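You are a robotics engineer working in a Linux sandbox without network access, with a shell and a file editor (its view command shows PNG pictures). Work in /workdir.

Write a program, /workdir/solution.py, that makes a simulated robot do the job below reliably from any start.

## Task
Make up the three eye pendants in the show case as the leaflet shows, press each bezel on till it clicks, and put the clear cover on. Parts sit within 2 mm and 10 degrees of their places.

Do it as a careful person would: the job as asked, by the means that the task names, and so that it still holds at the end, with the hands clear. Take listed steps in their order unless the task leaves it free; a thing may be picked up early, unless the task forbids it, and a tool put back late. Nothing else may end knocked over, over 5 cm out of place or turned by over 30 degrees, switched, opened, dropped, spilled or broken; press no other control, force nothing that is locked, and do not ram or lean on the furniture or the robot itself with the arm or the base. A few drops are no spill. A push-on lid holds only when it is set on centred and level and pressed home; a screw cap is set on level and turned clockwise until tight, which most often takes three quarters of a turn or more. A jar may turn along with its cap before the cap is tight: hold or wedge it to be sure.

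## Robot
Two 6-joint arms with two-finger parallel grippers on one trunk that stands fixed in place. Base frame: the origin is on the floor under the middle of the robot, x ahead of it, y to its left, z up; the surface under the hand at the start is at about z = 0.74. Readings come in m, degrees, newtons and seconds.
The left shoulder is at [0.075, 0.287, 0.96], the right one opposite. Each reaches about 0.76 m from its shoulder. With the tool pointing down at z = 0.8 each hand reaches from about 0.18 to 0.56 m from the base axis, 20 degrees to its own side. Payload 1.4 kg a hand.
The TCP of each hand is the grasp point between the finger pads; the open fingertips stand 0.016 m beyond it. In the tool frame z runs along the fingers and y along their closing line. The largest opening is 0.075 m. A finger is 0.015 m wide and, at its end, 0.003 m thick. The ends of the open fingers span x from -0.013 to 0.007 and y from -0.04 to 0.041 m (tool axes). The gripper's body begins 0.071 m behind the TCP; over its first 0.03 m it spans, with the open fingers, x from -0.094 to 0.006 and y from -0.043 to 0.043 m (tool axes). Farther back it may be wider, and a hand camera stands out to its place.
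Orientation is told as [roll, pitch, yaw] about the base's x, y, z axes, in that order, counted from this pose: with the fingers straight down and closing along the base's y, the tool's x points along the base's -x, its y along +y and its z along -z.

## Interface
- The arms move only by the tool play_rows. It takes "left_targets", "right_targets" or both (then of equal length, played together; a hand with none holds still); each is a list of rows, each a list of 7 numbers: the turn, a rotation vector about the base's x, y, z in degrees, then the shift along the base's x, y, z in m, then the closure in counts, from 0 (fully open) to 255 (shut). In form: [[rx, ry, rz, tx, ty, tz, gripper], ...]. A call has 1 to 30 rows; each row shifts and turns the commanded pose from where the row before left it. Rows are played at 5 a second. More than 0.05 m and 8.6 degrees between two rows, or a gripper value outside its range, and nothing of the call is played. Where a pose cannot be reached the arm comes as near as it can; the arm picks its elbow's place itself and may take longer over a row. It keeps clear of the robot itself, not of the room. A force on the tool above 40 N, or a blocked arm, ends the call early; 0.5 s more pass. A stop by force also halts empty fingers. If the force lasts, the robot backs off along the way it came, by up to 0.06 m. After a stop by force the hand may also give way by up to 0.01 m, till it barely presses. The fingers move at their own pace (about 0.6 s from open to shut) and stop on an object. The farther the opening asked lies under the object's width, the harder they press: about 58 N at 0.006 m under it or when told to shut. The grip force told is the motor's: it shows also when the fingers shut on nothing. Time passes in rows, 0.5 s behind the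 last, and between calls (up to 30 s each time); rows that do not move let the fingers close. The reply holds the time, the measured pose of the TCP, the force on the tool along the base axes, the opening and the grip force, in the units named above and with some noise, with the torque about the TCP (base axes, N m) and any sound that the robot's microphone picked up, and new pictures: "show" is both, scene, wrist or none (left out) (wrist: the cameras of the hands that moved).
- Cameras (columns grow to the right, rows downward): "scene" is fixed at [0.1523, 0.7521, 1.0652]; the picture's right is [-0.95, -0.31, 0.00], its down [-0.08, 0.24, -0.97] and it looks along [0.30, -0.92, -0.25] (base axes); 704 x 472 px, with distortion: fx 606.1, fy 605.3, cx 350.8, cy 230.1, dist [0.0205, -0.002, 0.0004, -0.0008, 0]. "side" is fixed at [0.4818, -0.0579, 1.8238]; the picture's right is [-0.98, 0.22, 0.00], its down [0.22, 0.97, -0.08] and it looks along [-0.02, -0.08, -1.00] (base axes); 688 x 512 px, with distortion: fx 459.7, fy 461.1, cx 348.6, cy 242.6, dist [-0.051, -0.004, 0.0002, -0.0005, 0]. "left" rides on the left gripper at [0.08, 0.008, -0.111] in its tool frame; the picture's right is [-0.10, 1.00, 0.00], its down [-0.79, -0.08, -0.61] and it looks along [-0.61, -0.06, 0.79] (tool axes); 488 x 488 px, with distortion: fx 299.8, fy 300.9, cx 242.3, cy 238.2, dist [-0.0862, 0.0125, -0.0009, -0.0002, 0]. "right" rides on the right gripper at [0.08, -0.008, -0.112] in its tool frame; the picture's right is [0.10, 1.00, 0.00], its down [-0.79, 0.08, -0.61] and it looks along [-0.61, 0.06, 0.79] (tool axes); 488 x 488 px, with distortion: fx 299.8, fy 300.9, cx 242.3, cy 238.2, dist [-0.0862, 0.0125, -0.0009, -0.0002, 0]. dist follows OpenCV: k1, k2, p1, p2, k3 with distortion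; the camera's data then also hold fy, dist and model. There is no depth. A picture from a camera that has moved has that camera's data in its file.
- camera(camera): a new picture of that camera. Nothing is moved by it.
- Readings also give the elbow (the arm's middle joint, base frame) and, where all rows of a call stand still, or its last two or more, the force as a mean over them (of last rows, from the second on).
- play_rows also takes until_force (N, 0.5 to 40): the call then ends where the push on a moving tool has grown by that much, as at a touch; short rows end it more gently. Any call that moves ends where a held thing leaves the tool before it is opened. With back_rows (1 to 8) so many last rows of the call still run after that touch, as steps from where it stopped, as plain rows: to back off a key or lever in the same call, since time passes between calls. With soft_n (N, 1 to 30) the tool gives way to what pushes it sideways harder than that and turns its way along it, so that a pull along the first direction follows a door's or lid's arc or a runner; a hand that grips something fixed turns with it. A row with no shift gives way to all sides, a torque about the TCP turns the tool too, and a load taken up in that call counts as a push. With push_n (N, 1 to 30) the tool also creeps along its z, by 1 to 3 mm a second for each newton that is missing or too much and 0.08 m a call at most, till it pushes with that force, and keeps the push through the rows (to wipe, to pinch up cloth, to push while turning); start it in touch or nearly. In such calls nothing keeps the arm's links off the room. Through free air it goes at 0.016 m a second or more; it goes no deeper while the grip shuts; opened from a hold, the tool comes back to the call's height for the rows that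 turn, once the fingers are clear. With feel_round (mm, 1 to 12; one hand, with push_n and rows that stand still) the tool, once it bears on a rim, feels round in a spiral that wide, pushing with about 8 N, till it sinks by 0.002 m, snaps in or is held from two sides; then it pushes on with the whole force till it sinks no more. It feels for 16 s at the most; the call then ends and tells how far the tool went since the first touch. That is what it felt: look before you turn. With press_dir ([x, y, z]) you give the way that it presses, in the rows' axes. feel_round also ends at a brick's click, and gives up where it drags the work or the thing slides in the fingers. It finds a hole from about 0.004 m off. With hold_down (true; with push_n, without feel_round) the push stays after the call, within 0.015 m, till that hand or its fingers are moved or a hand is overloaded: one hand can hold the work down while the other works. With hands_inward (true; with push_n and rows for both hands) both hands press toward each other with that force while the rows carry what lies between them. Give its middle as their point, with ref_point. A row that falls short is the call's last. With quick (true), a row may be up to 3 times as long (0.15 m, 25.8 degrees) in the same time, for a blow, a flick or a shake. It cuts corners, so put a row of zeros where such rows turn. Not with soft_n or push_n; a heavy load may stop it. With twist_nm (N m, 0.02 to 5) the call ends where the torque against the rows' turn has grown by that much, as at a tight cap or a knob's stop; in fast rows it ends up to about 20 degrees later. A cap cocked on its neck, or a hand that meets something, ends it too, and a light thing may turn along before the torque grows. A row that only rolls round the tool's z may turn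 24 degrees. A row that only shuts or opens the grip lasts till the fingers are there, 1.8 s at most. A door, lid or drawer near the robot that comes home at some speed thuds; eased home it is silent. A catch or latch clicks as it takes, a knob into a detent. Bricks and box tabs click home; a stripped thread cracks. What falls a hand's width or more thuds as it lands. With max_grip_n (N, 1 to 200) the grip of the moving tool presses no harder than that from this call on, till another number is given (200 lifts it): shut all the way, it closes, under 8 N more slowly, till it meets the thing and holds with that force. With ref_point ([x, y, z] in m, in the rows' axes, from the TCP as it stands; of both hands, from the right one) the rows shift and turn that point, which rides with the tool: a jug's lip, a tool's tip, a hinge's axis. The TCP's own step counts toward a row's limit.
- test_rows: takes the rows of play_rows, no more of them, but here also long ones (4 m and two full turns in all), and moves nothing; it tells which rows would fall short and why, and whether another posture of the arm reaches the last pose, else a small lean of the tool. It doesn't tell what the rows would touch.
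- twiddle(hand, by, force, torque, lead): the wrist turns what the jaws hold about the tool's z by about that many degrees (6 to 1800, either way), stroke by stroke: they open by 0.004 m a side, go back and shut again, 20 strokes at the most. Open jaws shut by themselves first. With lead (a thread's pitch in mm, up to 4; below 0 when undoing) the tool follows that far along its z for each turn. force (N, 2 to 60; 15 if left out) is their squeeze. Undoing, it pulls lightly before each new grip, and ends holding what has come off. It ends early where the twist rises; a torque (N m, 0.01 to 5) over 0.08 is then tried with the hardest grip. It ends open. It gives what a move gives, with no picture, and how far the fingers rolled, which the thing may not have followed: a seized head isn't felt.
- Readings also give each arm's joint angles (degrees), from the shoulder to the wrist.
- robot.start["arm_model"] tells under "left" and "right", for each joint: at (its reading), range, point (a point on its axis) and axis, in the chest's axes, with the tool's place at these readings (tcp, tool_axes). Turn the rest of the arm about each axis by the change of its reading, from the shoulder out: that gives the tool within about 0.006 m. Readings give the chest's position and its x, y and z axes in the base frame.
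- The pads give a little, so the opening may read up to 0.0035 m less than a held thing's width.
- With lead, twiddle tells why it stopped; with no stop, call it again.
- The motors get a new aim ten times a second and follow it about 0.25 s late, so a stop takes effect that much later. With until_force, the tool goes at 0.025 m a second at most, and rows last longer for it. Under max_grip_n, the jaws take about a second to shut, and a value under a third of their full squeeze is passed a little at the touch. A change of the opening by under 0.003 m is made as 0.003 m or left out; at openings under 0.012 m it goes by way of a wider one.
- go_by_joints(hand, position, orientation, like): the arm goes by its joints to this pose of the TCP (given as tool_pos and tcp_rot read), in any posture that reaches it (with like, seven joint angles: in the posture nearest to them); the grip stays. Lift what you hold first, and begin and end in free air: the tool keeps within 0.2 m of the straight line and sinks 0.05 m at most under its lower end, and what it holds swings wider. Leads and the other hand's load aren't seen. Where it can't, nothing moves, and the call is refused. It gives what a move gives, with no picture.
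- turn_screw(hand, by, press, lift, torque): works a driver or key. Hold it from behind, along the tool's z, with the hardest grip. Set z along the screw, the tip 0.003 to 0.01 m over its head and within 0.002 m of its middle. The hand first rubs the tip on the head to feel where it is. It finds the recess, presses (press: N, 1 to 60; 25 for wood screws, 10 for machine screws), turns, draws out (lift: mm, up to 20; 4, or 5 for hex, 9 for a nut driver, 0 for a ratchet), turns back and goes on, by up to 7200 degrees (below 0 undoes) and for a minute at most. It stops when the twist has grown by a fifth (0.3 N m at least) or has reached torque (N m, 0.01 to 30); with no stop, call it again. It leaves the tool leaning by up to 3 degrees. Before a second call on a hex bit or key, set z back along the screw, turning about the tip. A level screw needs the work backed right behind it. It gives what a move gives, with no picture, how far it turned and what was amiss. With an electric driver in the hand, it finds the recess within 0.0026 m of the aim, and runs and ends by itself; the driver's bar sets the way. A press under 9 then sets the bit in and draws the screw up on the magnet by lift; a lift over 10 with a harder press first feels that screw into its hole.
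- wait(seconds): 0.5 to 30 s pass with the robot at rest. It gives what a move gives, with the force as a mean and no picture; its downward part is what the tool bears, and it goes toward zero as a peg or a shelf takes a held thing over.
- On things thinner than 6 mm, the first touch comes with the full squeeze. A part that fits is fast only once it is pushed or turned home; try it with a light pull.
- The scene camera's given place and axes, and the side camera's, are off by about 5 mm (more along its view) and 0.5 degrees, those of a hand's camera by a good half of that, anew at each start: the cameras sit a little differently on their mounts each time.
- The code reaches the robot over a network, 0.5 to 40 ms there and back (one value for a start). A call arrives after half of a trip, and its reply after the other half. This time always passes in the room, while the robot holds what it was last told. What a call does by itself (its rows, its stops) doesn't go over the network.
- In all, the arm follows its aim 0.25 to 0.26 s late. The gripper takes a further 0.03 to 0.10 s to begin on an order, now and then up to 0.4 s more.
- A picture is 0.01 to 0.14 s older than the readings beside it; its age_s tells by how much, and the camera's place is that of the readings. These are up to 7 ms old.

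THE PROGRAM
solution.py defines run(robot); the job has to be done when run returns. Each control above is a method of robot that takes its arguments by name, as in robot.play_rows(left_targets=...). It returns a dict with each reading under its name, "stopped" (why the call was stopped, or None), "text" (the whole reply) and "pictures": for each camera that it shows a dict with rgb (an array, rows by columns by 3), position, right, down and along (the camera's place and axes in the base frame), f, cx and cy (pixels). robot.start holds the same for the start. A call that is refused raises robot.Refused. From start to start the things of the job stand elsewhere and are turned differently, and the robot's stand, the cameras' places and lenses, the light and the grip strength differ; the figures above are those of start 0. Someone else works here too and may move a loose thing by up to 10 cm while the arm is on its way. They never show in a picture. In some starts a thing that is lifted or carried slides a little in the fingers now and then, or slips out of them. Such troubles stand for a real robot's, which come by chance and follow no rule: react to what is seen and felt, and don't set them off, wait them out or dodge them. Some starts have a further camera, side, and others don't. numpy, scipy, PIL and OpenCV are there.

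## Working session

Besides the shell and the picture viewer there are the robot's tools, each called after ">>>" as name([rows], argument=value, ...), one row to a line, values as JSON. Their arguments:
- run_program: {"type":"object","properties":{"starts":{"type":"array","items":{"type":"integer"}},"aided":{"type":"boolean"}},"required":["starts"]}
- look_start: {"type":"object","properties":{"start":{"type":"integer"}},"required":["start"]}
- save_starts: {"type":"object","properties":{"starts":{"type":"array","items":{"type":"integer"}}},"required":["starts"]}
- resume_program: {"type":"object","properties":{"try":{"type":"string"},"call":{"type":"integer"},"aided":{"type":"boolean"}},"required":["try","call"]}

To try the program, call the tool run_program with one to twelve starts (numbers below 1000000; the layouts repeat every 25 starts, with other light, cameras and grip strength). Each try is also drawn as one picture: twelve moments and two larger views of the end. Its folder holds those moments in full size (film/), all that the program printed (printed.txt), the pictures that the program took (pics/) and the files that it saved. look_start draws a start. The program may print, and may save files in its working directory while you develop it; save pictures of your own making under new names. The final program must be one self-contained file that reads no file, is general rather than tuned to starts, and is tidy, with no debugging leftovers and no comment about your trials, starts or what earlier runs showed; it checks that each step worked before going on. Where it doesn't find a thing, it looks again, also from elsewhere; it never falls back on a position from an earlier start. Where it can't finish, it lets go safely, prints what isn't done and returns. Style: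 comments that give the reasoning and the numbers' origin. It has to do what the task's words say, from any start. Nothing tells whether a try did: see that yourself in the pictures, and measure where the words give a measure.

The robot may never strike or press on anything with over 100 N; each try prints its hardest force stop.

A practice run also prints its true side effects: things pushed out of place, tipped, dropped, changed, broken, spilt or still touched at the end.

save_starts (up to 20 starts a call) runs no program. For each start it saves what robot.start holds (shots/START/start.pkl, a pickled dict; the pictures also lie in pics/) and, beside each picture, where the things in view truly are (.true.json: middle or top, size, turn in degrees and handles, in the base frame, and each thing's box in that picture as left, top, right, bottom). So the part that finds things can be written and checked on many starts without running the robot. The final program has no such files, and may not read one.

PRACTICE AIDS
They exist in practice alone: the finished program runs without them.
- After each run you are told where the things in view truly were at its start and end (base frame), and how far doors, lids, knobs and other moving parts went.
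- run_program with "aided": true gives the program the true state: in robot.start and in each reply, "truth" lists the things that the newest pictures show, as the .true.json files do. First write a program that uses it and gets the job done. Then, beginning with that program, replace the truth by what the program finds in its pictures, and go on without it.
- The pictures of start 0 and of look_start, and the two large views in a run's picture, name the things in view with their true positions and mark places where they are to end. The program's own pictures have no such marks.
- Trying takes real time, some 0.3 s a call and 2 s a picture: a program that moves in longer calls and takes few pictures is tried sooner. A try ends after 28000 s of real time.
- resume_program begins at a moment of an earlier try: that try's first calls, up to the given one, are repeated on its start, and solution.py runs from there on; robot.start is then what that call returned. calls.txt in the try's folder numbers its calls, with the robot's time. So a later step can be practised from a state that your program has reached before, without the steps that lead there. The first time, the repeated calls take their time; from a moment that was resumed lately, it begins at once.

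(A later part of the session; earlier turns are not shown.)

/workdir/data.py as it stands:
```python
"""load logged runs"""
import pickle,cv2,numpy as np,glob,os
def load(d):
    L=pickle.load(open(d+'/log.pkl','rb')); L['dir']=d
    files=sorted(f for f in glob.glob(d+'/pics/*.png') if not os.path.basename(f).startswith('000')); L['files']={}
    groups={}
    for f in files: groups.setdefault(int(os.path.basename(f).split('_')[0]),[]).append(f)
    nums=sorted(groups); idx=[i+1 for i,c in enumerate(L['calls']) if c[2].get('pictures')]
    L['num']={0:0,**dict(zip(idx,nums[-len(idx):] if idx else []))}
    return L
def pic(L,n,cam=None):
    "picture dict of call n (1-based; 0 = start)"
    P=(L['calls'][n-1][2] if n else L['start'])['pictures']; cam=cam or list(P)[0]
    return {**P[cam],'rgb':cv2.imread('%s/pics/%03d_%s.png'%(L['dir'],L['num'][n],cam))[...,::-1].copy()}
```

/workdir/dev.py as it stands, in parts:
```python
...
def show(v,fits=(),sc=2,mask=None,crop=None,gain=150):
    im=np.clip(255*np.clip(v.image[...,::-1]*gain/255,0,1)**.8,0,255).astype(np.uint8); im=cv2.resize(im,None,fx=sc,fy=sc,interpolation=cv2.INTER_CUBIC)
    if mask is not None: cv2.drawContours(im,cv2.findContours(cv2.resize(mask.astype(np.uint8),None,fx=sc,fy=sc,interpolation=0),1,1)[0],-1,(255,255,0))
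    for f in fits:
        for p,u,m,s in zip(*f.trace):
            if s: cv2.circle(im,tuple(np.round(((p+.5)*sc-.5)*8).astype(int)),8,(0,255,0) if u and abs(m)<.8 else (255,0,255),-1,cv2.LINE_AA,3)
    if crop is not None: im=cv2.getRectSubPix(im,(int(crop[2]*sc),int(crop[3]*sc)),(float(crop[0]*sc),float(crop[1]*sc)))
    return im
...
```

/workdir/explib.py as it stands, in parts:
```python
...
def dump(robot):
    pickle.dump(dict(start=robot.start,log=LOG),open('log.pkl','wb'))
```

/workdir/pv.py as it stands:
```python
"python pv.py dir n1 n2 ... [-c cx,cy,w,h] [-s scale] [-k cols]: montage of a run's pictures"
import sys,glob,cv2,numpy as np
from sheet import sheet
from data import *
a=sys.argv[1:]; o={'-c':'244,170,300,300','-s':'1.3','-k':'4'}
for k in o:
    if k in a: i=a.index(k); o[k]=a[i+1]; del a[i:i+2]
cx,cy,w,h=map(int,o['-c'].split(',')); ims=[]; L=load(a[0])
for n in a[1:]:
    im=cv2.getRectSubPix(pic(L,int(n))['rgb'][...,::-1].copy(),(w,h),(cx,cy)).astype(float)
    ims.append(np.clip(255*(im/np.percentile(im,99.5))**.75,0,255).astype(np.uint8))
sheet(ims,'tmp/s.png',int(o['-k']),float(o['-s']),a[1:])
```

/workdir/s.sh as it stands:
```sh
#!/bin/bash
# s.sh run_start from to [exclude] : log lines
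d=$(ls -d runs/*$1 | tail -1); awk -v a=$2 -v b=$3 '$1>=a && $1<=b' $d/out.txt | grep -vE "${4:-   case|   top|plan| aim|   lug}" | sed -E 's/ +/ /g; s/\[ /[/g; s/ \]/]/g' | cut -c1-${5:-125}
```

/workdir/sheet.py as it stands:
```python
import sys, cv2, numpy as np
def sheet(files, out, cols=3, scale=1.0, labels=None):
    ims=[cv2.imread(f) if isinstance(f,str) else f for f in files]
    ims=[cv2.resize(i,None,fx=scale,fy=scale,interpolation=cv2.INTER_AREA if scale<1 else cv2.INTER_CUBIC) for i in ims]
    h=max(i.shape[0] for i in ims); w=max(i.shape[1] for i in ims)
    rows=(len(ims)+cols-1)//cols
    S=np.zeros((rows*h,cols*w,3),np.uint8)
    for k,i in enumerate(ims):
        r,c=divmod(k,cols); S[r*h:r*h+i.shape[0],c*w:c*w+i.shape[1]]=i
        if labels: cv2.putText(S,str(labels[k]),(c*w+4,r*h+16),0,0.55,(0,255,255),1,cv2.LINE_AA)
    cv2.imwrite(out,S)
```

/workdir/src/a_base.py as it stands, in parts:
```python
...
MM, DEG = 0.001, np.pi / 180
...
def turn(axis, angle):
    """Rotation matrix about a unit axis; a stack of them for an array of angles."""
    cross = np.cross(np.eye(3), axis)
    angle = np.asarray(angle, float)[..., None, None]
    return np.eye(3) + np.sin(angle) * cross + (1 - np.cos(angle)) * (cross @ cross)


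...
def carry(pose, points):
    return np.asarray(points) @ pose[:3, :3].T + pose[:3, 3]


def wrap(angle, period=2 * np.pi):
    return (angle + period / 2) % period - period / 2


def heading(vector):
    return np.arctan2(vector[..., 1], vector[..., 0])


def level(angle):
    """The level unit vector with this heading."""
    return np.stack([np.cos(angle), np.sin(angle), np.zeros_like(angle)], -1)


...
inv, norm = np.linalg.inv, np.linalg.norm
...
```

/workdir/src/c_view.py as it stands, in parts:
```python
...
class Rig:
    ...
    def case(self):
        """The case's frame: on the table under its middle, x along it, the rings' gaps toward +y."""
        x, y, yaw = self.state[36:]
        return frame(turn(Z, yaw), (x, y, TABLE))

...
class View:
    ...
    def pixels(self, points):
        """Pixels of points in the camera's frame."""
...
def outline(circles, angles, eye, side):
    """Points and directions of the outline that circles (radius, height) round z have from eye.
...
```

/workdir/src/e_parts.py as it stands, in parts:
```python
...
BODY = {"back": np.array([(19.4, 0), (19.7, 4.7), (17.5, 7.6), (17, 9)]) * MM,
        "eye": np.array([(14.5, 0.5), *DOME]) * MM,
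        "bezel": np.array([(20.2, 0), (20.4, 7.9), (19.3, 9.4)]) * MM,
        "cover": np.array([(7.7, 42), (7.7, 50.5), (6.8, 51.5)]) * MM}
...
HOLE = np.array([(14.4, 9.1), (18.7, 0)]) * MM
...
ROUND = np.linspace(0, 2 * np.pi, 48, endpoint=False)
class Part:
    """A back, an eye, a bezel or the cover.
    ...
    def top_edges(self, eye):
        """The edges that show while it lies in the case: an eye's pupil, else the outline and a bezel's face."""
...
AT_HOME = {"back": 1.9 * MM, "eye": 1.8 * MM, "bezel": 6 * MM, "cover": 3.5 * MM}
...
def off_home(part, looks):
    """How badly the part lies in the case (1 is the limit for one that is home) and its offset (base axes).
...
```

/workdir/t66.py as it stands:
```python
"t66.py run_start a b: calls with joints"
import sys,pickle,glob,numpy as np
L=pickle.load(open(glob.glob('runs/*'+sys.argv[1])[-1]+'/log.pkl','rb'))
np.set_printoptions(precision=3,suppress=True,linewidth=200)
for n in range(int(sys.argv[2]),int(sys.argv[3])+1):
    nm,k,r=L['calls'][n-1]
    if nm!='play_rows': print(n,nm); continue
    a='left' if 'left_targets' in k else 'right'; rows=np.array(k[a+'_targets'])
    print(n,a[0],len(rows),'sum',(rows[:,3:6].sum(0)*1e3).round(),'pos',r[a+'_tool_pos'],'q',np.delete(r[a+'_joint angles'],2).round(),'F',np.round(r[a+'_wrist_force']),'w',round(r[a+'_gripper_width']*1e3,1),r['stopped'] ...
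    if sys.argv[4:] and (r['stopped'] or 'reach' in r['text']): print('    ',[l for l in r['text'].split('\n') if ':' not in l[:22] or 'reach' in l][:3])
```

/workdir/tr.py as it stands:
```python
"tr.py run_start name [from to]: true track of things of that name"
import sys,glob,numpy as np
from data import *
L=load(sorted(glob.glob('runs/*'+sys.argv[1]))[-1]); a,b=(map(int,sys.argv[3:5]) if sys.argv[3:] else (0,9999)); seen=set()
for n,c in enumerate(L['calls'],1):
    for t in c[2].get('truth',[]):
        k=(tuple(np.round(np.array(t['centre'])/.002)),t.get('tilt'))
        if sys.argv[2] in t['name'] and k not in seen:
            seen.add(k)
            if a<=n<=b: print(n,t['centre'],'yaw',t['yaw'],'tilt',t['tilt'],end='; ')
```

```bash
cd /workdir && cat > t68.py <<'E'
"presses: true offset of the bezel from its back before, tilt during"
from dev import *
for d in sorted(glob.glob('runs/'+sys.argv[1]+'*')):
    L=pickle.load(open(d+'/log.pkl','rb')); N=L['notes']
    for i,(n,a,k) in enumerate(N):
        if a[:1]!=('   rests',): continue
        nxt=[(m,b) for m,b,_ in N[i+1:] if b][:1]
        if not nxt or nxt[0][1][0] not in('   press','TROUBLE'): continue
        m,b=nxt[0]; arm=a[3]; yaw=a[4]*DEG; tip=np.array(L['calls'][n-1][2][arm+'_tool_pos'])
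        def near(c,name,p):
            for j in range(c,0,-1):
                ts=[t for t in L['calls'][j-1][2].get('truth',[]) if t['name']==name and norm((np.array(t['centre'])-p)[:2])<.03]
                if ts: return min(ts,key=lambda t:norm((np.array(t['centre'])-p)[:2]))
        hov=max(j for j in range(1,n) if L['calls'][j-1][0]=='camera')
        bz=near(hov,'snap bezel',tip)
        if not bz: print(d[5:8],d[14:],n,'no bezel'); continue
        p=np.array(bz['centre']); bk=near(hov,'locket back',p); ey=near(hov,'locket eye',p); c=np.array(bk['centre'])-4.5*MM*level(bk['yaw']*DEG+np.pi/2)
        R=turn(Z,-yaw); tilts=[(near(j,'snap bezel',p) or {'tilt':-1})['tilt'] for j in range(n,m+1)]
        ok=any('snap' in str(L['calls'][j-1][2].get('heard')) or 'click' in str(L['calls'][j-1][2].get('heard')) for j in range(n,m+1))
        chk=[x for _,x,_ in N[:i] if x[:1]==('  check',)][-1]
        if sys.argv[2:] and ok and max(tilts)<4 and bz['tilt']<4: continue
        print(d[5:8],d[14:],n,chk[1][:3],'%s%d/%d'%(arm[0],a[4],a[5]),'off',(R@(p-c)*1e3)[:2].round(),'z',p[2],'tilt',bz['tilt'],'eye',(R@(ey['centre']-c)*1e3)[:2].round(),ey['tilt'],'chk',round(chk[2]*6,1),'miss',(R@a[1]).round(1),''.join('%d '%t for t in tilts),'OK' if ok else 'no')
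E
python t68.py 02[345] x | sed -E 's/ +/ /g; s/\[ /[/g; s/ \]/]/g'
```

```text
025 110 461 bla r50/10 off [4. 0.] z 0.778 tilt 9 eye [2. 1.] 6 chk 2.1 miss [0.8 0.8 2.7] 9 9 9 9 8 8 8 8 8 8 no
025 110 478 bla l330/5 off [-0. 3.] z 0.778 tilt 5 eye [-0. -1.] 0 chk 2.1 miss [1.5 0.1 2.7] 0 0 0 0 0 0 0 1 1 1 no
025 110 494 bla l270/5 off [-3. 2.] z 0.778 tilt 5 eye [-1. 0.] 0 chk 2.1 miss [1. 0.6 2.9] 2 1 1 1 1 1 1 1 1 2 no
025 115 386 bla r29/5 off [3. -1.] z 0.778 tilt 5 eye [0. -1.] 0 chk 2.5 miss [-0.8 1. 0.1] 0 0 1 1 0 0 0 0 OK
025 118 380 sil r20/5 off [-2. 1.] z 0.778 tilt 6 eye [0. -1.] 0 chk 5.3 miss [1.6 -0.1 1.8] 6 5 6 6 6 6 5 5 5 5 no
025 120 430 gol r29/20 off [2. 1.] z 0.778 tilt 6 eye [-1. 0.] 0 chk 4.5 miss [0.9 0.5 2.5] 6 6 6 6 7 8 8 9 9 9 no
025 120 448 gol l320/25 off [0. 3.] z 0.778 tilt 6 eye [0. 0.] 0 chk 4.5 miss [0.1 -1.2 -2.2] 11 11 18 18 18 19 42 42 41 41 no
025 120 481 gol r80/25 off [-2. -15.] z 0.779 tilt 28 eye [1. -0.] 0 chk 2.0 miss [-1.3 0.2 -2.2] 27 31 31 31 31 31 31 31 31 31 no
025 120 497 gol r340/25 off [15. 2.] z 0.779 tilt 27 eye [1. -0.] 0 chk 2.0 miss [0.8 0.6 3.5] 28 27 27 27 27 27 27 27 26 26 no
025 120 520 gol r29/50 off [12. -11.] z 0.78 tilt 28 eye [1. 0.] 0 chk 2.5 miss [-1. 0.2 -4.2] 30 28 28 26 27 28 28 29 30 35 no
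025 120 542 gol l280/29 off [8. 14.] z 0.78 tilt 28 eye [0. -1.] 0 chk 3.1 miss [-0.1 1.1 0.1] 28 26 26 25 25 25 25 25 25 26 no
025 120 572 gol l330/55 off [10. -2.] z 0.779 tilt 24 eye [0. 0.] 0 chk 1.9 miss [0.6 -1.5 -0.9] 24 25 25 25 25 25 26 26 26 26 no
025 120 684 gol r70/50 off [-0. 0.] z 0.777 tilt 0 eye [-0. -1.] 0 chk 1.6 miss [0.1 0.4 0.2] 1 2 9 9 9 9 9 9 9 3 no
025 120 717 gol r350/50 off [-1. 0.] z 0.777 tilt 0 eye [1. -1.] 0 chk 2.2 miss [-0. 0. -0.3] 0 0 7 7 8 8 8 10 10 10 no
025 122 402 bla l330/29 off [0. 2.] z 0.778 tilt 5 eye [0. 1.] 0 chk 4.8 miss [1.4 -0.6 2.7] 4 4 5 6 8 8 8 8 8 6 no
025 122 425 bla r40/40 off [2. -3.] z 0.778 tilt 6 eye [1. 0.] 0 chk 2.7 miss [3.5 -0.7 2.7] 7 1 1 4 4 0 0 no
```

```bash
cd /workdir && cat t18.py t20.py; ls tmp/seats | wc -l; du -sh tmp/seats runs; df -h /workdir | tail -1; sed -n '/def replay/,/^def /p' dev.py; cat data.py sheet.py
```

```text
"collect views of parts in the case, with truth -> tmp/seats.pkl"
from dev import *
import copy
def samples(d):
    L,rig,V=replay(d); out=[]
    stage={}
    for n,a,k in L['notes']:
        if k.get('stage') in('steep','check'): stage[n]=k['part']
    pn=sorted(L['num'])
    pair={n:(pn[pn.index(n)-1] if 'runs/01' not in d or int(d[5:8])>18 else n-2) for n in stage if n in pn}
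    for n,m in pair.items(): stage.setdefault(m,stage[n])
    for v in V:
        if v.n not in stage: continue
        name=stage[v.n]; kind=name.split()[-1]
        c=[t for t in v.truth if t['name']=='show case']
        if not c: continue
        c=c[0]; Ci=inv(frame(turn(Z,c['yaw']*DEG),(*c['centre'][:2],TABLE)))
        parts=[Part(kd,col,seat) for kd,cols in LEAFLET.items() for col,seat in zip(cols,SEATS)]+[Part('cover','gold')]
        N={'back':'locket back','eye':'locket eye','bezel':'snap bezel','cover':'case cover'}
        for p in parts:
            ts=[t for t in v.truth if t['name']==N[p.kind]]
            es=[carry(Ci,np.array(t['centre'])-(4.5*MM*level(t['yaw']*DEG+np.pi/2) if p.kind=='back' else 0))-p.home[:3,3]-p.height/2*Z for t in ts]
            p.seated=bool(es) and min(norm(e[:2]) for e in es)<.02
            if p.seated: i=np.argmin([norm(e) for e in es]); p.e=es[i]; p.tilt=ts[i]['tilt']; p.dyaw=wrap((ts[i]['yaw']-c['yaw'])*DEG)/DEG
        part=[p for p in parts if p.name==name][0]
        if not part.seated: continue
        w=copy.copy(v); w.rig=copy.copy(rig); w.rig.state=rig.state.copy(); w.rig.doubt=np.diag(np.r_[Rig.SPREAD*.1,Rig.SPREAD*.1,.002,.002,.01]**2)
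        w.rig.contents=[carry(p.home,p.shape(2*MM)) for p in parts if p.seated and p.kind!='cover']
        w.arm=copy.copy(v.arm); w.rig.mounts={w.arm:rig.mounts[v.arm]}; w.arm.true_pose=None
        f=follow_case(w)
        if not f: print(d,v.n,'no case fit'); continue
        out.append(dict(d=d,n=v.n,v=w,part=part,case=w.pose@f.seen,share=f.share))
    by={s['n']:s for s in out}
    return [dict(by[n],looks=[(by[k]['v'],by[k]['case']) for k in(m,n)]) for n,m in pair.items() if n in by and m in by]
if __name__=='__main__':
    for d in sys.argv[1:]:
        S=samples(d)
        for s in S:
            for v,_ in s['looks']: v.has={}; v.image=np.float16(v.image); v.truth=None; v.arm.robot=None
        pickle.dump(S,open('tmp/seats/%s.pkl'%d[5:],'wb'))
import dev
from dev import *
LOG=[]
dev.dbg=lambda *a,**k: LOG.append(' '.join(str(np.round(x,1) if not isinstance(x,str) and x is not None else x) for x in a).strip())
S=(s for f in sorted(glob.glob('tmp/seats/*.pkl')) for s in pickle.load(open(f,'rb')) if s['part'].kind in sys.argv[1:]); good={}
for s in S:
    p=s['part']; LOG.clear(); p.home[2,3]=HOME[p.kind]; p.radius,p.height=BODY[p.kind].max(0)
    for v,_ in s['looks']: v.image=np.float32(v.image)
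    b,o=off_home(p,s["looks"]); bad=(p.tilt>2)!=(b>1)
    if p.tilt<=2: good.setdefault(p.name,[]).append(b)
    if bad or p.tilt>2 or 'all' in sys.argv: print('BAD' if bad else '',s['d'][5:8]+s['d'][14:],s['n'],p.name,p.tilt,(p.e*1e3).round(1),"b %.2f"%b,*[l[:22] for l in LOG if l[:3] in('off','lug')])
for k,g in good.items(): print('seated',k,len(g),np.percentile(g,[50,90,100]))
25
772M	tmp/seats
2.7G	runs
/dev/vda        252G  7.6G   74G  10% /
def replay(d):
    "views with the rig state that the run had then"
    L=load(d); rig,arms,views=rebuild(L); S={n:k['rig'] for n,a,k in L['notes'] if 'rig' in k}
    def each():
        for v in views:
            if v.n in S: rig.state=S[v.n].copy()
            v.hand=v.hand_mask(); yield v
    return L,rig,each()
"""load logged runs"""
import pickle,cv2,numpy as np,glob,os
def load(d):
    L=pickle.load(open(d+'/log.pkl','rb')); L['dir']=d
    files=sorted(f for f in glob.glob(d+'/pics/*.png') if not os.path.basename(f).startswith('000')); L['files']={}
    groups={}
    for f in files: groups.setdefault(int(os.path.basename(f).split('_')[0]),[]).append(f)
    nums=sorted(groups); idx=[i+1 for i,c in enumerate(L['calls']) if c[2].get('pictures')]
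    L['num']={0:0,**dict(zip(idx,nums[-len(idx):] if idx else []))}
    return L
def pic(L,n,cam=None):
    "picture dict of call n (1-based; 0 = start)"
    P=(L['calls'][n-1][2] if n else L['start'])['pictures']; cam=cam or list(P)[0]
    return {**P[cam],'rgb':cv2.imread('%s/pics/%03d_%s.png'%(L['dir'],L['num'][n],cam))[...,::-1].copy()}
import sys, cv2, numpy as np
def sheet(files, out, cols=3, scale=1.0, labels=None):
    ims=[cv2.imread(f) if isinstance(f,str) else f for f in files]
    ims=[cv2.resize(i,None,fx=scale,fy=scale,interpolation=cv2.INTER_AREA if scale<1 else cv2.INTER_CUBIC) for i in ims]
    h=max(i.shape[0] for i in ims); w=max(i.shape[1] for i in ims)
    rows=(len(ims)+cols-1)//cols
    S=np.zeros((rows*h,cols*w,3),np.uint8)
    for k,i in enumerate(ims):
        r,c=divmod(k,cols); S[r*h:r*h+i.shape[0],c*w:c*w+i.shape[1]]=i
        if labels: cv2.putText(S,str(labels[k]),(c*w+4,r*h+16),0,0.55,(0,255,255),1,cv2.LINE_AA)
    cv2.imwrite(out,S)
```

```bash
cd /workdir && ls tmp/seats | tr '\n' ' '; time (ls -d runs/025_* | grep -v 116 | xargs -P2 -n3 python t18.py); python t20.py bezel | sed -E 's/ +/ /g; s/\[ /[/g; s/ \]/]/g'
```

```text
019_start12.pkl 019_start9.pkl 020_start0.pkl 020_start18.pkl 020_start9.pkl 021_start0.pkl 021_start12.pkl 021_start18.pkl 021_start9.pkl 023_start10.pkl 023_start14.pkl 023_start16.pkl 023_start19.pkl 024_start100.pkl 024_start101.pkl 024_start102.pkl 024_start103.pkl 024_start104.pkl 024_start105.pkl 024_start106.pkl 024_start107.pkl 024_start108.pkl 024_start111.pkl 024_start113.pkl 024_start114.pkl BAD 01912 504 silver bezel 5 [3.5 0.3 1.8] b 0.97 off 5.8 0 [2.7 1.2 2.8
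BAD 0210 466 black bezel 5 [-0.1 2.1 1.8] b 0.36 off 2.2 0 [-1.3 -1.7 -
BAD 0219 406 black bezel 6 [0.4 -1.9 1.8] b 0.63 off 3.8 0 [0.2 3.8 -
 024104 493 silver bezel 6 [-2.4 0.9 1.8] b 1.03 off 6.2 0 [1.7 3.3 2.5
BAD 025110 455 black bezel 9 [-3.9 -3.5 1.8] b 0.37 off 2.2 0 [-1.8 1.3 -
BAD 025115 381 black bezel 5 [1.8 1.1 1.8] b 0.41 off 2.4 0 [0.3 -2.4 -
BAD 025118 375 silver bezel 6 [-2.9 0.8 1.8] b 0.88 off 5.3 0 [-2.5 1.1 
BAD 025119 411 black bezel 0 [-0.6 0.3 0.8] b 1.22 off 7.3 0 [-0.5 -0.9 
BAD 025120 424 gold bezel 6 [-1.4 2. 1.8] b 0.75 off 4.5 0 [2. 2.4 1.4
BAD 025120 465 gold bezel 28 [7.6 13.8 2.8] b 0.39 off 2.3 0 [-0.3 2.3 -
BAD 025120 474 gold bezel 28 [7.6 13.8 2.8] b 0.33 off 2.0 0 [1.5 1.3 -
BAD 025120 515 gold bezel 28 [6.8 14.9 3.8] b 0.42 off 2.5 0 [-2.1 -1.4 -
BAD 025120 536 gold bezel 28 [7.7 14.8 3.8] b 0.52 off 3.1 0 [-2.3 -2.1 -
BAD 025120 564 gold bezel 24 [7.6 6.8 2.8] b 0.32 off 1.9 0 [-0.1 1.9 -
 025120 588 gold bezel 26 [12.4 -1.9 2.8] b 1.01 off 6.0 0 [3.5 -4.9 -
 025120 606 gold bezel 25 [-1. -11.1 2.8] b 1.64 off 9.8 0 [-8.7 0.7 
 025120 623 gold bezel 24 [-1.5 -10. 2.8] b 2.16 off 13.0 0 [-9. 0.4 
BAD 025122 394 black bezel 5 [1.3 -2. 1.8] b 0.79 off 4.7 0 [2.3 1.6 1.9
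BAD 025122 418 black bezel 6 [-1.8 -3.8 1.8] b 0.45 off 2.7 0 [-1.5 2.3 -
seated gold bezel 31 [0.32 0.43 0.47]
seated silver bezel 34 [0.28 0.41 0.51]
seated black bezel 30 [0.32 0.58 1.22]
real	0m36.387s
user	1m0.297s
sys	0m3.366s
```

```bash
cd /workdir && cat > t69.py <<'E'
"bezel checks -> tmp/bez.pkl (cropped), and a sheet"
from dev import *
S=[]
for f in sorted(glob.glob('tmp/seats/*.pkl')):
    for s in pickle.load(open(f,'rb')):
        p=s['part']
        if p.kind=='bezel':
            q=Part(p.kind,p.colour,p.home[:2,3]); q.e,q.tilt=p.e,p.tilt; s['part']=q
            for v,_ in s['looks']: v.image=np.float16(v.image)
            s.pop('v'); S.append(s)
pickle.dump(S,open('tmp/bez.pkl','wb')); print(len(S))
E
python t69.py; cat > t70.py <<'E'
from dev import *
S=pickle.load(open('tmp/bez.pkl','rb')); ims=[];lab=[]
col=sys.argv[1]; S=[s for s in S if s['part'].colour==col]
S=[s for s in S if 2<s['part'].tilt<20][:4]+[s for s in S if s['part'].tilt>20][:1]+[s for s in S if s['part'].tilt<=2][-5:]
for k in (0,1):
  for s in S[:5] if sys.argv[2]=='a' else S[5:]:
    p=s['part']; v,case=s['looks'][k]; v.image=np.float32(v.image); seen=inv(v.pose)@case@p.home
    c=v.pixels(carry(seen,.008*Z)); sc=3; im=show(v,sc=sc,crop=(*c,100,100),gain=230 if col=='black' else 150)
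    pts=v.pixels(carry(seen,p.top_edges(inv(seen)[:3,3])[0]))
    for q in pts: cv2.circle(im,tuple(np.round(((q-c)*sc+50*sc+(sc-1)/2)*8).astype(int)),6,(0,255,0),-1,cv2.LINE_AA,3)
    ims.append(im); lab.append('%s %d tilt %d'%(s['d'][14:],s['n'],p.tilt))
sheet(ims,'tmp/s.png',len(ims)//2,1,lab)
E
python t70.py black a
```

```text
113
```

View /workdir/tmp/s.png

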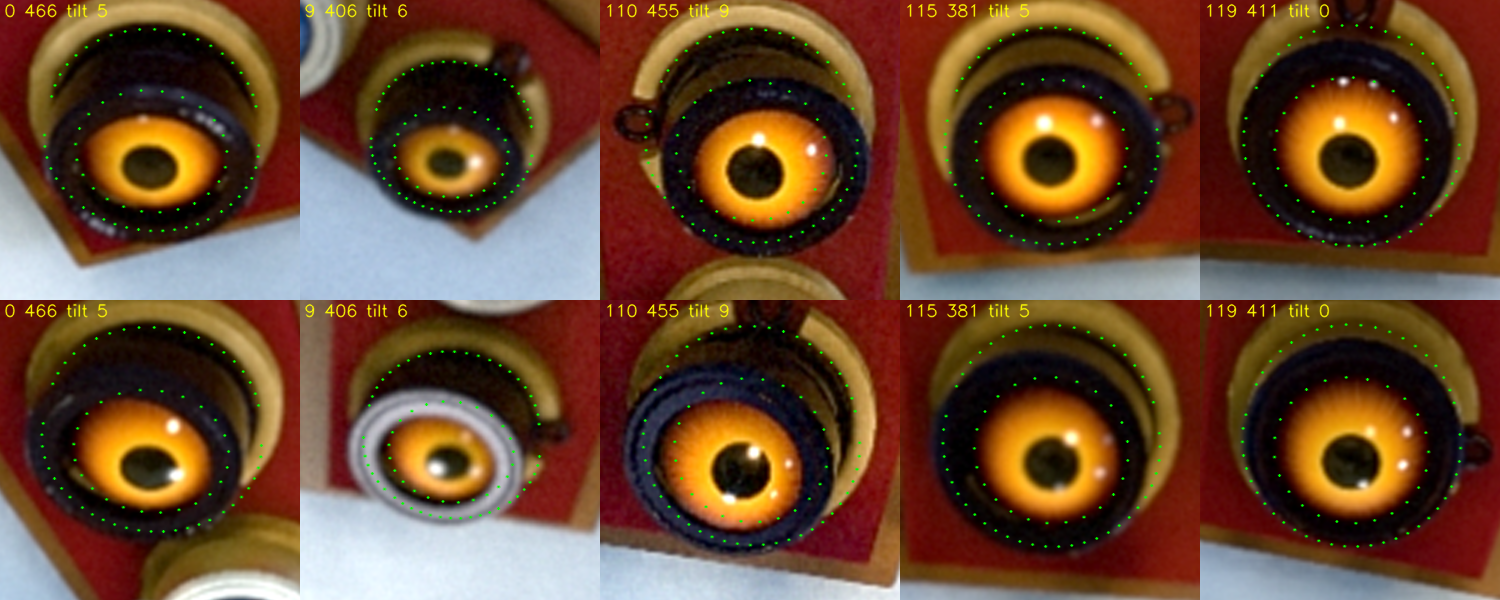

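```bash
cd /workdir && python t70.py gold a && cp tmp/s.png tmp/s1.png && python t70.py silver a && python -c "
from sheet import *
sheet(['tmp/s1.png','tmp/s.png'],'tmp/s.png',1,.85)"
```

```text
(no output)
```

View /workdir/tmp/s.png

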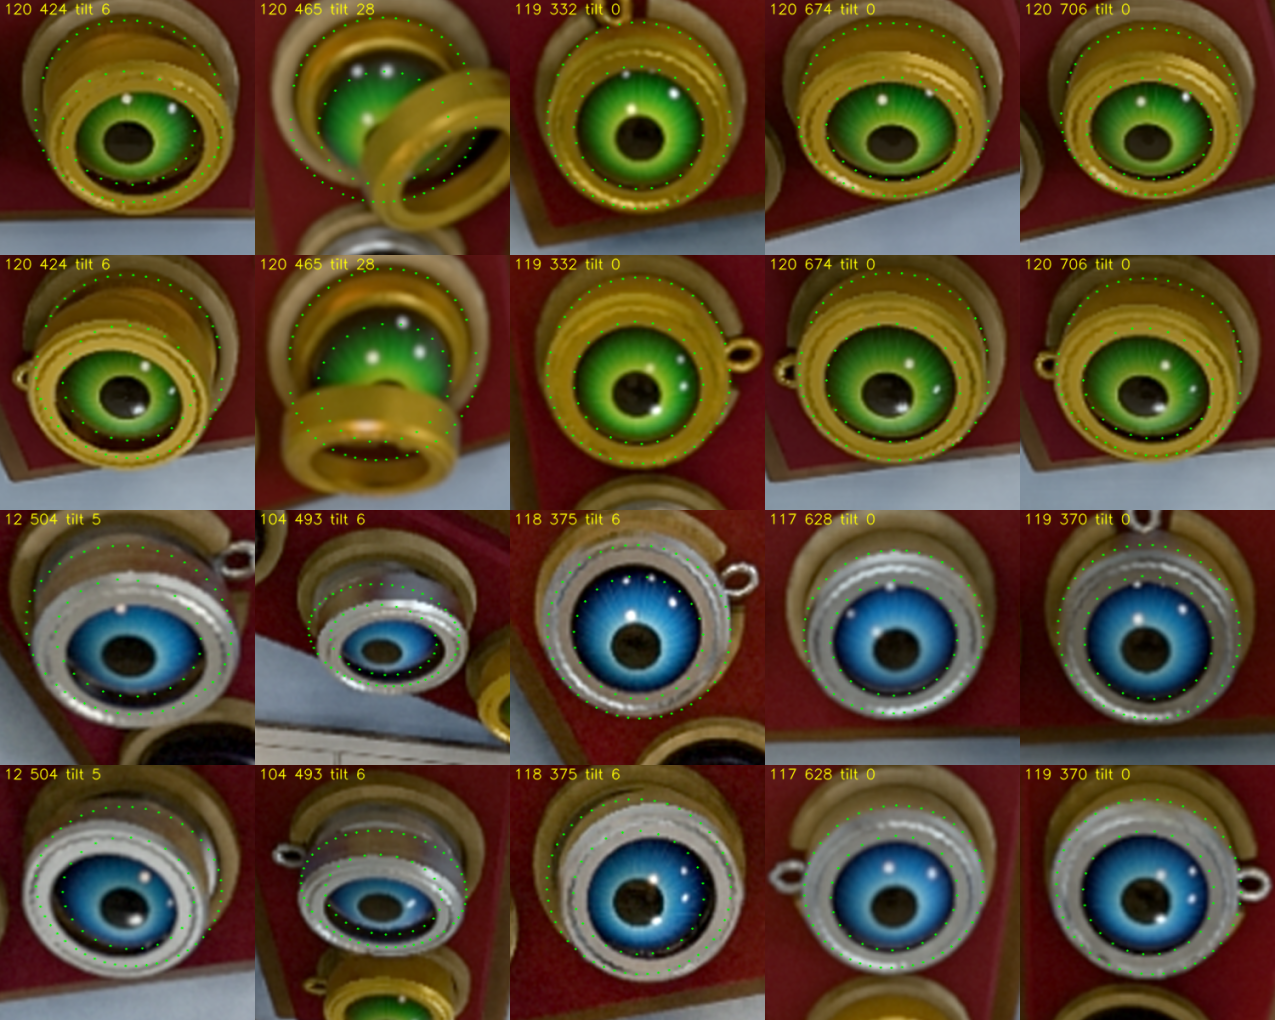

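```bash
cd /workdir && cat > t71.py <<'E'
import dev
from dev import *
S=pickle.load(open('tmp/bez.pkl','rb'))
for s in S:
    for v,_ in s['looks']: v.image=np.float32(v.image)
SH=[]
dev.dbg=lambda *a,**k: SH.append(a[1]) if a[0]=='   top' else None
def test(name,show=True):
    R=[]
    for s in S:
        p=s['part']; SH.clear(); b,o=off_home(p,s['looks']); R.append((p.colour,p.tilt,b*AT_HOME['bezel']*1e3,min(SH),np.nan if o is None else wrap(heading(o@s['looks'][0][1][:3,:3])-heading(p.e))/DEG))
    print(name)
    for c in('gold','silver','black'):
        g=np.array([r[2:] for r in R if r[0]==c and r[1]<=2])
        print(' ',c,'seated',np.percentile(g[:,0],[50,90,97,100]).round(1),'share',np.percentile(g[:,1],[0,10]),'|',' '.join('%.1f/%.2f/%d'%(r[2],r[3],np.nan_to_num(r[4],nan=999)) for r in R if r[0]==c and r[1]>2))
def make(arc,up,far_colour):
    def top_edges(self,eye):
        at=heading(eye)+np.pi+np.linspace(-arc,arc,36)*DEG
        p,l=outline(BODY['bezel'][1:],at,eye,1); c=np.tile(far_colour[self.colour],(36,1))
        if self.colour!='black':
            p,l,c=np.vstack([p,level(ROUND)*HOLE[0,0]+HOLE[0,1]*Z]),np.vstack([l,level(ROUND+np.pi/2)]),np.vstack([c,np.tile((.6,0,0),(48,1))])
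        return p+up*MM*Z,l,c
    Part.top_edges=top_edges
if __name__=='__main__':
    for arc in(100,120,):
      for up in(.8,):
        make(arc,up,dict(gold=(0,-1,0),silver=(0,-.5,-.5),black=(1,0,0))); test((arc,up))
E
python t71.py
```

```text
(100, 0.8)
  gold seated [1.3 1.7 1.9 2.1] share [0.57 0.73] | 4.3/0.64/8 2.5/0.35/167 1.0/0.31/146 2.9/0.44/27 0.9/0.45/140 2.8/0.33/-172 inf/0.30/999 0.6/0.35/-49 10.6/0.40/0
  silver seated [1.3 1.6 1.7 2. ] share [0.69 0.76] | 4.5/0.62/11 3.6/0.71/7 4.5/0.65/-1
  black seated [1.2 1.7 1.7 1.8] share [0.67 0.69] | 4.2/0.72/-15 8.5/0.47/20 4.4/0.67/-2 3.1/0.94/-5 3.5/0.83/-3 4.4/0.86/-9
(120, 0.8)
  gold seated [1.2 1.7 1.8 2. ] share [0.6  0.69] | 4.2/0.63/8 2.6/0.31/166 1.0/0.31/147 3.0/0.43/29 0.9/0.42/137 inf/0.30/999 inf/0.27/999 1.9/0.33/-61 10.7/0.38/0
  silver seated [1.2 1.6 1.6 1.9] share [0.67 0.73] | 4.6/0.58/11 3.7/0.69/7 4.3/0.65/-2
  black seated [1.1 1.6 1.6 1.7] share [0.67 0.69] | 4.2/0.72/-14 9.4/0.33/26 4.5/0.64/-5 3.2/0.89/-6 3.5/0.75/-2 4.5/0.78/-8
```

```bash
cd /workdir && ./s.sh 025_start117 1 420 "   top|plan| aim|   lug|   off|   case|still|in hand|track|fit_in" 135 | head -120
```

```text
56 wall 0.94 -0.43
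56 found cover 0.95 [561.45 345.02 740.09]
56 found gold back 0.93 [269.81 -223.26 740.62]
56 found black bezel 0.92 [560.63 206.57 740.24]
56 found silver bezel 0.91 [302.39 -48.74 738.65]
56 found blue eye 0.91 [321.1 364.81 740.68]
56 found green eye 0.89 [435.45 282.11 740.59]
56 found black back 0.89 [556.04 -130.24 738.92]
56 found gold bezel 0.85 [581.42 -49.8 739.36]
56 found silver back 0.75 [492.42 -343.61 740.37]
56 found orange eye 0.6 [381.86 307.93 740.75]
56 lay_flat green eye
59 perch 1.65 10.36 1.0 1.0 0.25
59 examine green eye 1.0 1 [430.55 282.77 750.36] -0.0
59 move green eye left 0.0 5.0 10.0 [0.45 0.36 0.74] perched
65 straddle [2.75 -1.11 4.11] 4.11 14.55 [-2.4 0.6 2.9]
69 straddle [3.74 -1.27 4.1] 4.1 14.44 [-0.8 -0.2 2.6]
69 TROUBLE a finger has landed on something beside the green eye
71 lay_flat green eye
74 perch 1.15 11.01 0.97 0.97 0.25
74 examine green eye 0.97 1 [429.04 282.75 751.01] -0.0
74 move green eye left 300.0 5.0 10.0 [0.45 0.36 0.74] perched
80 straddle [-0.21 1.23 2.] 2.0 12.15 [-1.9 0.6 0.7]
81 gripped 29.0 23.2
88 lay_flat green eye
91 perch 1.56 4.25 1.0 1.0 1.0
91 examine green eye 1.0 1 [452.81 358.05 744.7] -0.0
91 lay_flat blue eye
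94 perch 1.42 5.53 1.0 1.0 0.93
94 examine blue eye 1.0 1 [318.39 367.15 746.28] -0.0
94 lay_flat orange eye
97 perch 2.67 12.45 1.0 1.0 0.3
97 examine orange eye 1.0 1 [377.47 308.81 752.45] 0.0
97 move orange eye left 0.0 5.0 350.0 [0.34 0.28 0.74] perched
103 straddle [1.06 -0.88 2.19] 2.19 15.28 [-0.5 0. 0.5]
104 gripped 18.8 5.2
104 TROUBLE the jaws shut to 19 mm, which is not the orange eye
105 TROUBLE the left arm was stopped: stopped in row 1 (left hand): the held thing left the tool; the commanded pose is now the measure
107 lay_flat orange eye
110 perch 2.67 12.98 1.0 1.0 0.3
110 examine orange eye 1.0 1 [377.34 308.44 752.98] -0.01
110 move orange eye left 60.0 5.0 350.0 [0.34 0.28 0.74] perched
118 straddle [3.07 -1.64 3.69] 3.69 17.34 [-1.6 0.6 1.9]
122 straddle [-0.15 -2.27 3.21] 3.21 16.47 [-1.4 0.1 3.9]
123 gripped 0.0 38.6
123 TROUBLE the jaws shut to 0 mm, which is not the orange eye
125 lay_flat orange eye
128 perch 3.62 13.96 0.97 0.92 0.27
128 examine orange eye 0.97 1 [380.84 306.23 753.96] -0.01
128 move orange eye left 300.0 5.0 350.0 [0.34 0.28 0.74] perched
134 straddle [0.75 0.96 2.6] 2.6 15.77 [-0.6 0.4 0.]
135 gripped 10.6 0.1
135 TROUBLE the jaws shut to 11 mm, which is not the orange eye
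137 lay_flat orange eye
140 perch 3.42 13.04 0.97 0.94 0.2
140 examine orange eye 0.97 1 [382.53 309.39 753.04] 0.01
140 move orange eye left 260.0 5.0 350.0 [0.34 0.28 0.74] perched
146 straddle [-0.64 2.49 3.74] 3.74 17.56 [-0.9 0.4 0.6]
147 TROUBLE the left arm was stopped: stopped in row 1 (left hand): the held thing left the tool; the commanded pose is now the measure
149 lay_flat orange eye
152 perch 2.85 13.39 0.94 0.94 0.2
152 examine orange eye 0.94 1 [386.46 308.9 753.39] 0.02
152 move orange eye left 100.0 5.0 350.0 [0.34 0.28 0.74] perched
159 straddle [-0.2 -2.69 4.74] 4.74 17.74 [-1.7 0.2 3.7]
163 straddle [0.49 -1.94 4.32] 4.32 17.55 [-2.2 -0.1 3.]
163 TROUBLE a finger has landed on something beside the orange eye
165 lay_flat orange eye
168 perch 3.51 13.72 0.96 0.92 0.2
168 examine orange eye 0.96 1 [386.76 307.78 753.72] 0.01
168 move orange eye left 330.0 30.0 350.0 [0.34 0.28 0.74] perched
180 straddle [-5.88 4.96 2.46] 2.46 15.05 [0.5 -0.6 -0.1]
190 straddle [1.39 3.94 -0.33] -0.33 13.16 [-0.9 0.1 1.9]
191 gripped 29.0 24.8
199 lay_flat orange eye
202 perch 1.45 7.07 1.0 1.0 1.0
202 examine orange eye 1.0 1 [339.95 284.97 747.57] -0.0
206 examine gold back 1.0 0.95 [273.89 -217.5 739.75] -44.0
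206 move gold back right 90.0 5.0 330.0 [0.41 -0.12 0.74] 
213 straddle [-0.15 2.64 0.] -0.78 0.01 [-2.4 1.1 8.3]
214 gripped 37.6 23.9
225 examine gold back 0.96 0.92 [412.48 -116.9 739.17] -165.0
225 move gold back left 330.0 25.0 320.0 None 
239 straddle [6.07 7.48 0.] 0.75 -0.75 [-1.3 1.7 3.7]
247 straddle [2. -4.74 0.] 1.2 0.37 [-2.1 0.5 1.1]
252 straddle [1.01 0.67 0.] 2.29 1.8 [-2.1 2.1 0.6]
253 gripped 37.6 21.6
262 landed [0.91 -0.59 2.91] [-2.7 1.2 0.]
268 TROUBLE the left arm was stopped: stopped in row 14 (left hand): the force on the tool passed its limit at 43 N (the readings are f
270 TROUBLE the left arm was stopped: stopped in row 5 (left hand): the force on the tool passed its limit at 40 N (the readings are fr
273 TROUBLE the left arm was stopped: stopped in row 1 (left hand): the arm was blocked; the commanded pose is now the measured one
277 TROUBLE the left arm was stopped: stopped in row 9 (left hand): the force on the tool passed its limit at 40 N (the readings are fr
280 TROUBLE the left arm was stopped: stopped in row 1 (left hand): the arm was blocked (hand on something outside); the commanded pose
287 check gold back 3.1 [4.58 -1.53 0.]
293 rests [0.24 -1.82 -0.47] [-0.8 -0.1 0.8] left 330.0 25.0
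294 drag 1 0.3
295 drag 2 0.52
296 drag 3 0.39
297 drag 4 0.76
304 check gold back 2.85 [3.67 -0.92 0.]
310 rests [-1.47 -0.94 0.69] [-1.8 0.8 0.1] left 330.0 25.0
311 drag 1 3.0
312 drag 2 3.37
313 drag 3 3.57
314 drag 4 4.77
321 check gold back 2.35 [2.43 -1.39 0.]
327 rests [0.84 -0.88 2.52] [-2. 1.5 0.2] left 320.0 25.0
328 took 32.0
328 TROUBLE the jaws do not get hold of the gold back in the case
336 check gold back 0.8 [1.12 -1.16 -0.]
340 examine silver back 0.8 0.88 [491.03 -351.57 740.33] 168.0
340 move silver back right 300.0 25.0 10.0 [0.41 -0.08 0.74] 
347 straddle [0.54 -0.8 0.] 0.01 0.24 [-1.8 0.8 3.9]
348 gripped 37.6 25.2
359 examine silver back 0.72 0.84 [414.4 -81.89 738.2] -123.0
359 move silver back left 340.0 15.0 290.0 None 
368 straddle [2.01 -0.3 0.] 0.03 -2.47 [-0.5 0.5 3.]
369 gripped 37.8 24.7
377 landed [-0.57 -0.3 0.93] [-2.4 1.3 1.3]
384 check silver back 0.13 [0.17 -0.14 0.]
388 examine black back 0.96 0.93 [562.57 -135.96 739.67] -106.0
```

```bash
cd /workdir && python t66.py 025_start117 262 288 | cut -c1-150; python tr.py 025_start117 "locket back" 255 340; python tr.py 025_start117 "show case"; python tr.py 025_start117 "eye" 1 200; python pv.py runs/025_start117 97 103 122 267 269 -s 0.8
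```

```text
262 l 4 sum [ 0. -0.  2.] pos [0.564, 0.0219, 0.8036] q [ 29.  58.  62.  29.  86. -14.] F [-3.  1.  0.] w 37.6  
263 l 1 sum [0. 0. 0.] pos [0.5641, 0.0217, 0.8037] q [ 29.  58.  62.  29.  86. -14.] F [-2.  1. -0.] w 49.6  
264 l 5 sum [ 3. -2. 40.] pos [0.5665, 0.0202, 0.8373] q [ 29.  56.  58.  34.  86. -14.] F [ 2. -0. -1.] w 49.6  
265 l 1 sum [0. 0. 0.] pos [0.5664, 0.0205, 0.8373] q [ 29.  56.  58.  34.  86. -14.] F [1. 1. 0.] w 74.4  
266 l 9 sum [ -2. -10.  18.] pos [0.5592, 0.0109, 0.8408] q [ 28.  64.  39.  54.  72. -48.] F [-0. -0. -1.] w 74.4  
267 camera
268 l 16 sum [14. -3.  7.] pos [0.5435, 0.0253, 0.8185] q [31. 69. 34. 58. 99. 18.] F [ 2. -0.  3.] w 74.4 stopped in row 14 (left hand): the force on
269 l 4 sum [13. -5. 18.] pos [0.5546, 0.0214, 0.8294] q [31. 69. 32. 57. 99. 18.] F [ 3. -3. -1.] w 74.4  
270 l 5 sum [ 7. -2. 39.] pos [0.5257, 0.04, 0.8193] q [31. 70. 32. 65. 99. 18.] F [-2.  1. -1.] w 74.4 stopped in row 5 (left hand): the force on the
271 l 4 sum [-8.  6. -9.] pos [0.5232, 0.042, 0.8173] q [30. 70. 31. 67. 99. 18.] F [ 3. -2.  0.] w 74.4  
272 l 5 sum [-7.  4. 26.] pos [0.5148, 0.0485, 0.8147] q [30. 68. 36. 66. 99. 18.] F [-25.  15.  -5.] w 74.4  
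273 l 1 sum [0. 0. 0.] pos [0.5096, 0.0505, 0.8012] q [30. 70. 36. 66. 99. 18.] F [ 6. -3. -0.] w 74.4 stopped in row 1 (left hand): the arm was block
274 l 4 sum [ 22. -15.   8.] pos [0.5339, 0.0363, 0.8147] q [30. 69. 34. 61. 99. 18.] F [ 3. -2.  0.] w 74.4  
275 l 5 sum [ 22. -13.  42.] pos [0.5436, 0.0314, 0.8444] q [30. 67. 32. 62. 99. 18.] F [-8.  6. -2.] w 74.4  
276 l 1 sum [0. 0. 0.] pos [0.5387, 0.0339, 0.8372] q [30. 67. 34. 62. 99. 18.] F [-14.   9.  -3.] w 74.4  
277 l 15 sum [ 30. -26.  10.] pos [0.5222, 0.0371, 0.7972] q [ 28.  70.  36.  61.  80. -15.] F [-2.  2. -0.] w 74.6 stopped in row 9 (left hand): the 
278 l 4 sum [-10.   7.  -6.] pos [0.5212, 0.0413, 0.7953] q [ 28.  71.  35.  63.  81. -15.] F [ 5. -2.  0.] w 74.4  
279 l 5 sum [-2.  5. 27.] pos [0.5228, 0.0441, 0.8084] q [ 28.  70.  34.  64.  82. -15.] F [-21.  11.  -4.] w 74.4  
280 l 1 sum [0. 0. 0.] pos [0.5136, 0.0489, 0.796] q [ 28.  70.  36.  64.  82. -15.] F [-2.  1.  0.] w 74.4 stopped in row 1 (left hand): the arm was 
281 l 4 sum [-11.   5.  -5.] pos [0.5106, 0.0497, 0.7998] q [ 28.  70.  36.  66.  82. -15.] F [ 5. -2.  2.] w 74.4  
282 l 5 sum [-3.  1. 34.] pos [0.5299, 0.0393, 0.8325] q [ 28.  68.  32.  65.  82. -15.] F [-16.   8.  -3.] w 74.4  
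283 l 1 sum [0. 0. 0.] pos [0.514, 0.0479, 0.8089] q [ 28.  69.  36.  65.  82. -15.] F [-25.  12.  -5.] w 74.4  
284 l 10 sum [ 51. -37.  20.] pos [0.56, 0.0137, 0.8606] q [ 28.  64.  35.  58.  72. -48.] F [-3.  2. -1.] w 74.4  
285 camera
286 l 16 sum [14. -5.  0.] pos [0.5726, 0.008, 0.8536] q [ 32.  66.  34.  53. 104.  30.] F [-4.  2.  0.] w 74.4  
287 camera
288 l 1 sum [0. 0. 0.] pos [0.5739, 0.0073, 0.8598] q [ 32.  66.  34.  53. 105.  30.] F [-3.  3. -0.] w 0.0  
256 [0.57, 0.027, 0.807] yaw -178.0 tilt 1; 258 [0.564, 0.03, 0.775] yaw -179.0 tilt 1; 259 [0.568, 0.03, 0.784] yaw -179.0 tilt 1; 260 [0.57, 0.031, 0.783] yaw -179.0 tilt 2; 261 [0.568, 0.032, 0.778] yaw -179.0 tilt 1; 262 [0.568, 0.032, 0.777] yaw -179.0 tilt 1; 263 [0.567, 0.032, 0.773] yaw -179.0 tilt 8; 314 [0.565, 0.032, 0.773] yaw -179.0 tilt 6; 328 [0.563, 0.034, 0.771] yaw -178.0 tilt 0; 329 [0.564, 0.034, 0.771] yaw -178.0 tilt 0; 330 [0.564, 0.034, 0.77] yaw -178.0 tilt 0; 1 [0.507, 0.032, 0.755] yaw -178.0 tilt 0; 1 [0.447, 0.258, 0.754] yaw 58.0 tilt 0; 1 [0.342, 0.345, 0.746] yaw -20.0 tilt 0; 1 [0.397, 0.286, 0.754] yaw 118.0 tilt 0; 82 [0.45, 0.258, 0.794] yaw 58.0 tilt 0; 83 [0.476, 0.329, 0.772] yaw 127.0 tilt 1; 84 [0.482, 0.329, 0.757] yaw 127.0 tilt 1; 85 [0.476, 0.329, 0.746] yaw 127.0 tilt 0; 123 [0.4, 0.284, 0.754] yaw 118.0 tilt 0; 136 [0.402, 0.286, 0.754] yaw 112.0 tilt 0; 147 [0.406, 0.285, 0.754] yaw 112.0 tilt 0; 181 [0.406, 0.286, 0.754] yaw 110.0 tilt 0; 191 [0.409, 0.289, 0.754] yaw 110.0 tilt 0; 192 [0.409, 0.292, 0.792] yaw 111.0 tilt 1; 193 [0.354, 0.265, 0.768] yaw 130.0 tilt 2; 194 [0.362, 0.265, 0.751] yaw 130.0 tilt 1; 195 [0.361, 0.264, 0.75] yaw 130.0 tilt 1; 196 [0.359, 0.264, 0.746] yaw 130.0 tilt 0; Traceback (most recent call last):
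  File "/workdir/pv.py", line 10, in <module>
    im=cv2.getRectSubPix(pic(L,int(n))['rgb'][...,::-1].copy(),(w,h),(cx,cy)).astype(float)
                         ~~~^^^^^^^^^^
  File "/workdir/data.py", line 13, in pic
    P=(L['calls'][n-1][2] if n else L['start'])['pictures']; cam=cam or list(P)[0]
                                                                        ~~~~~~~^^^
IndexError: list index out of range
```

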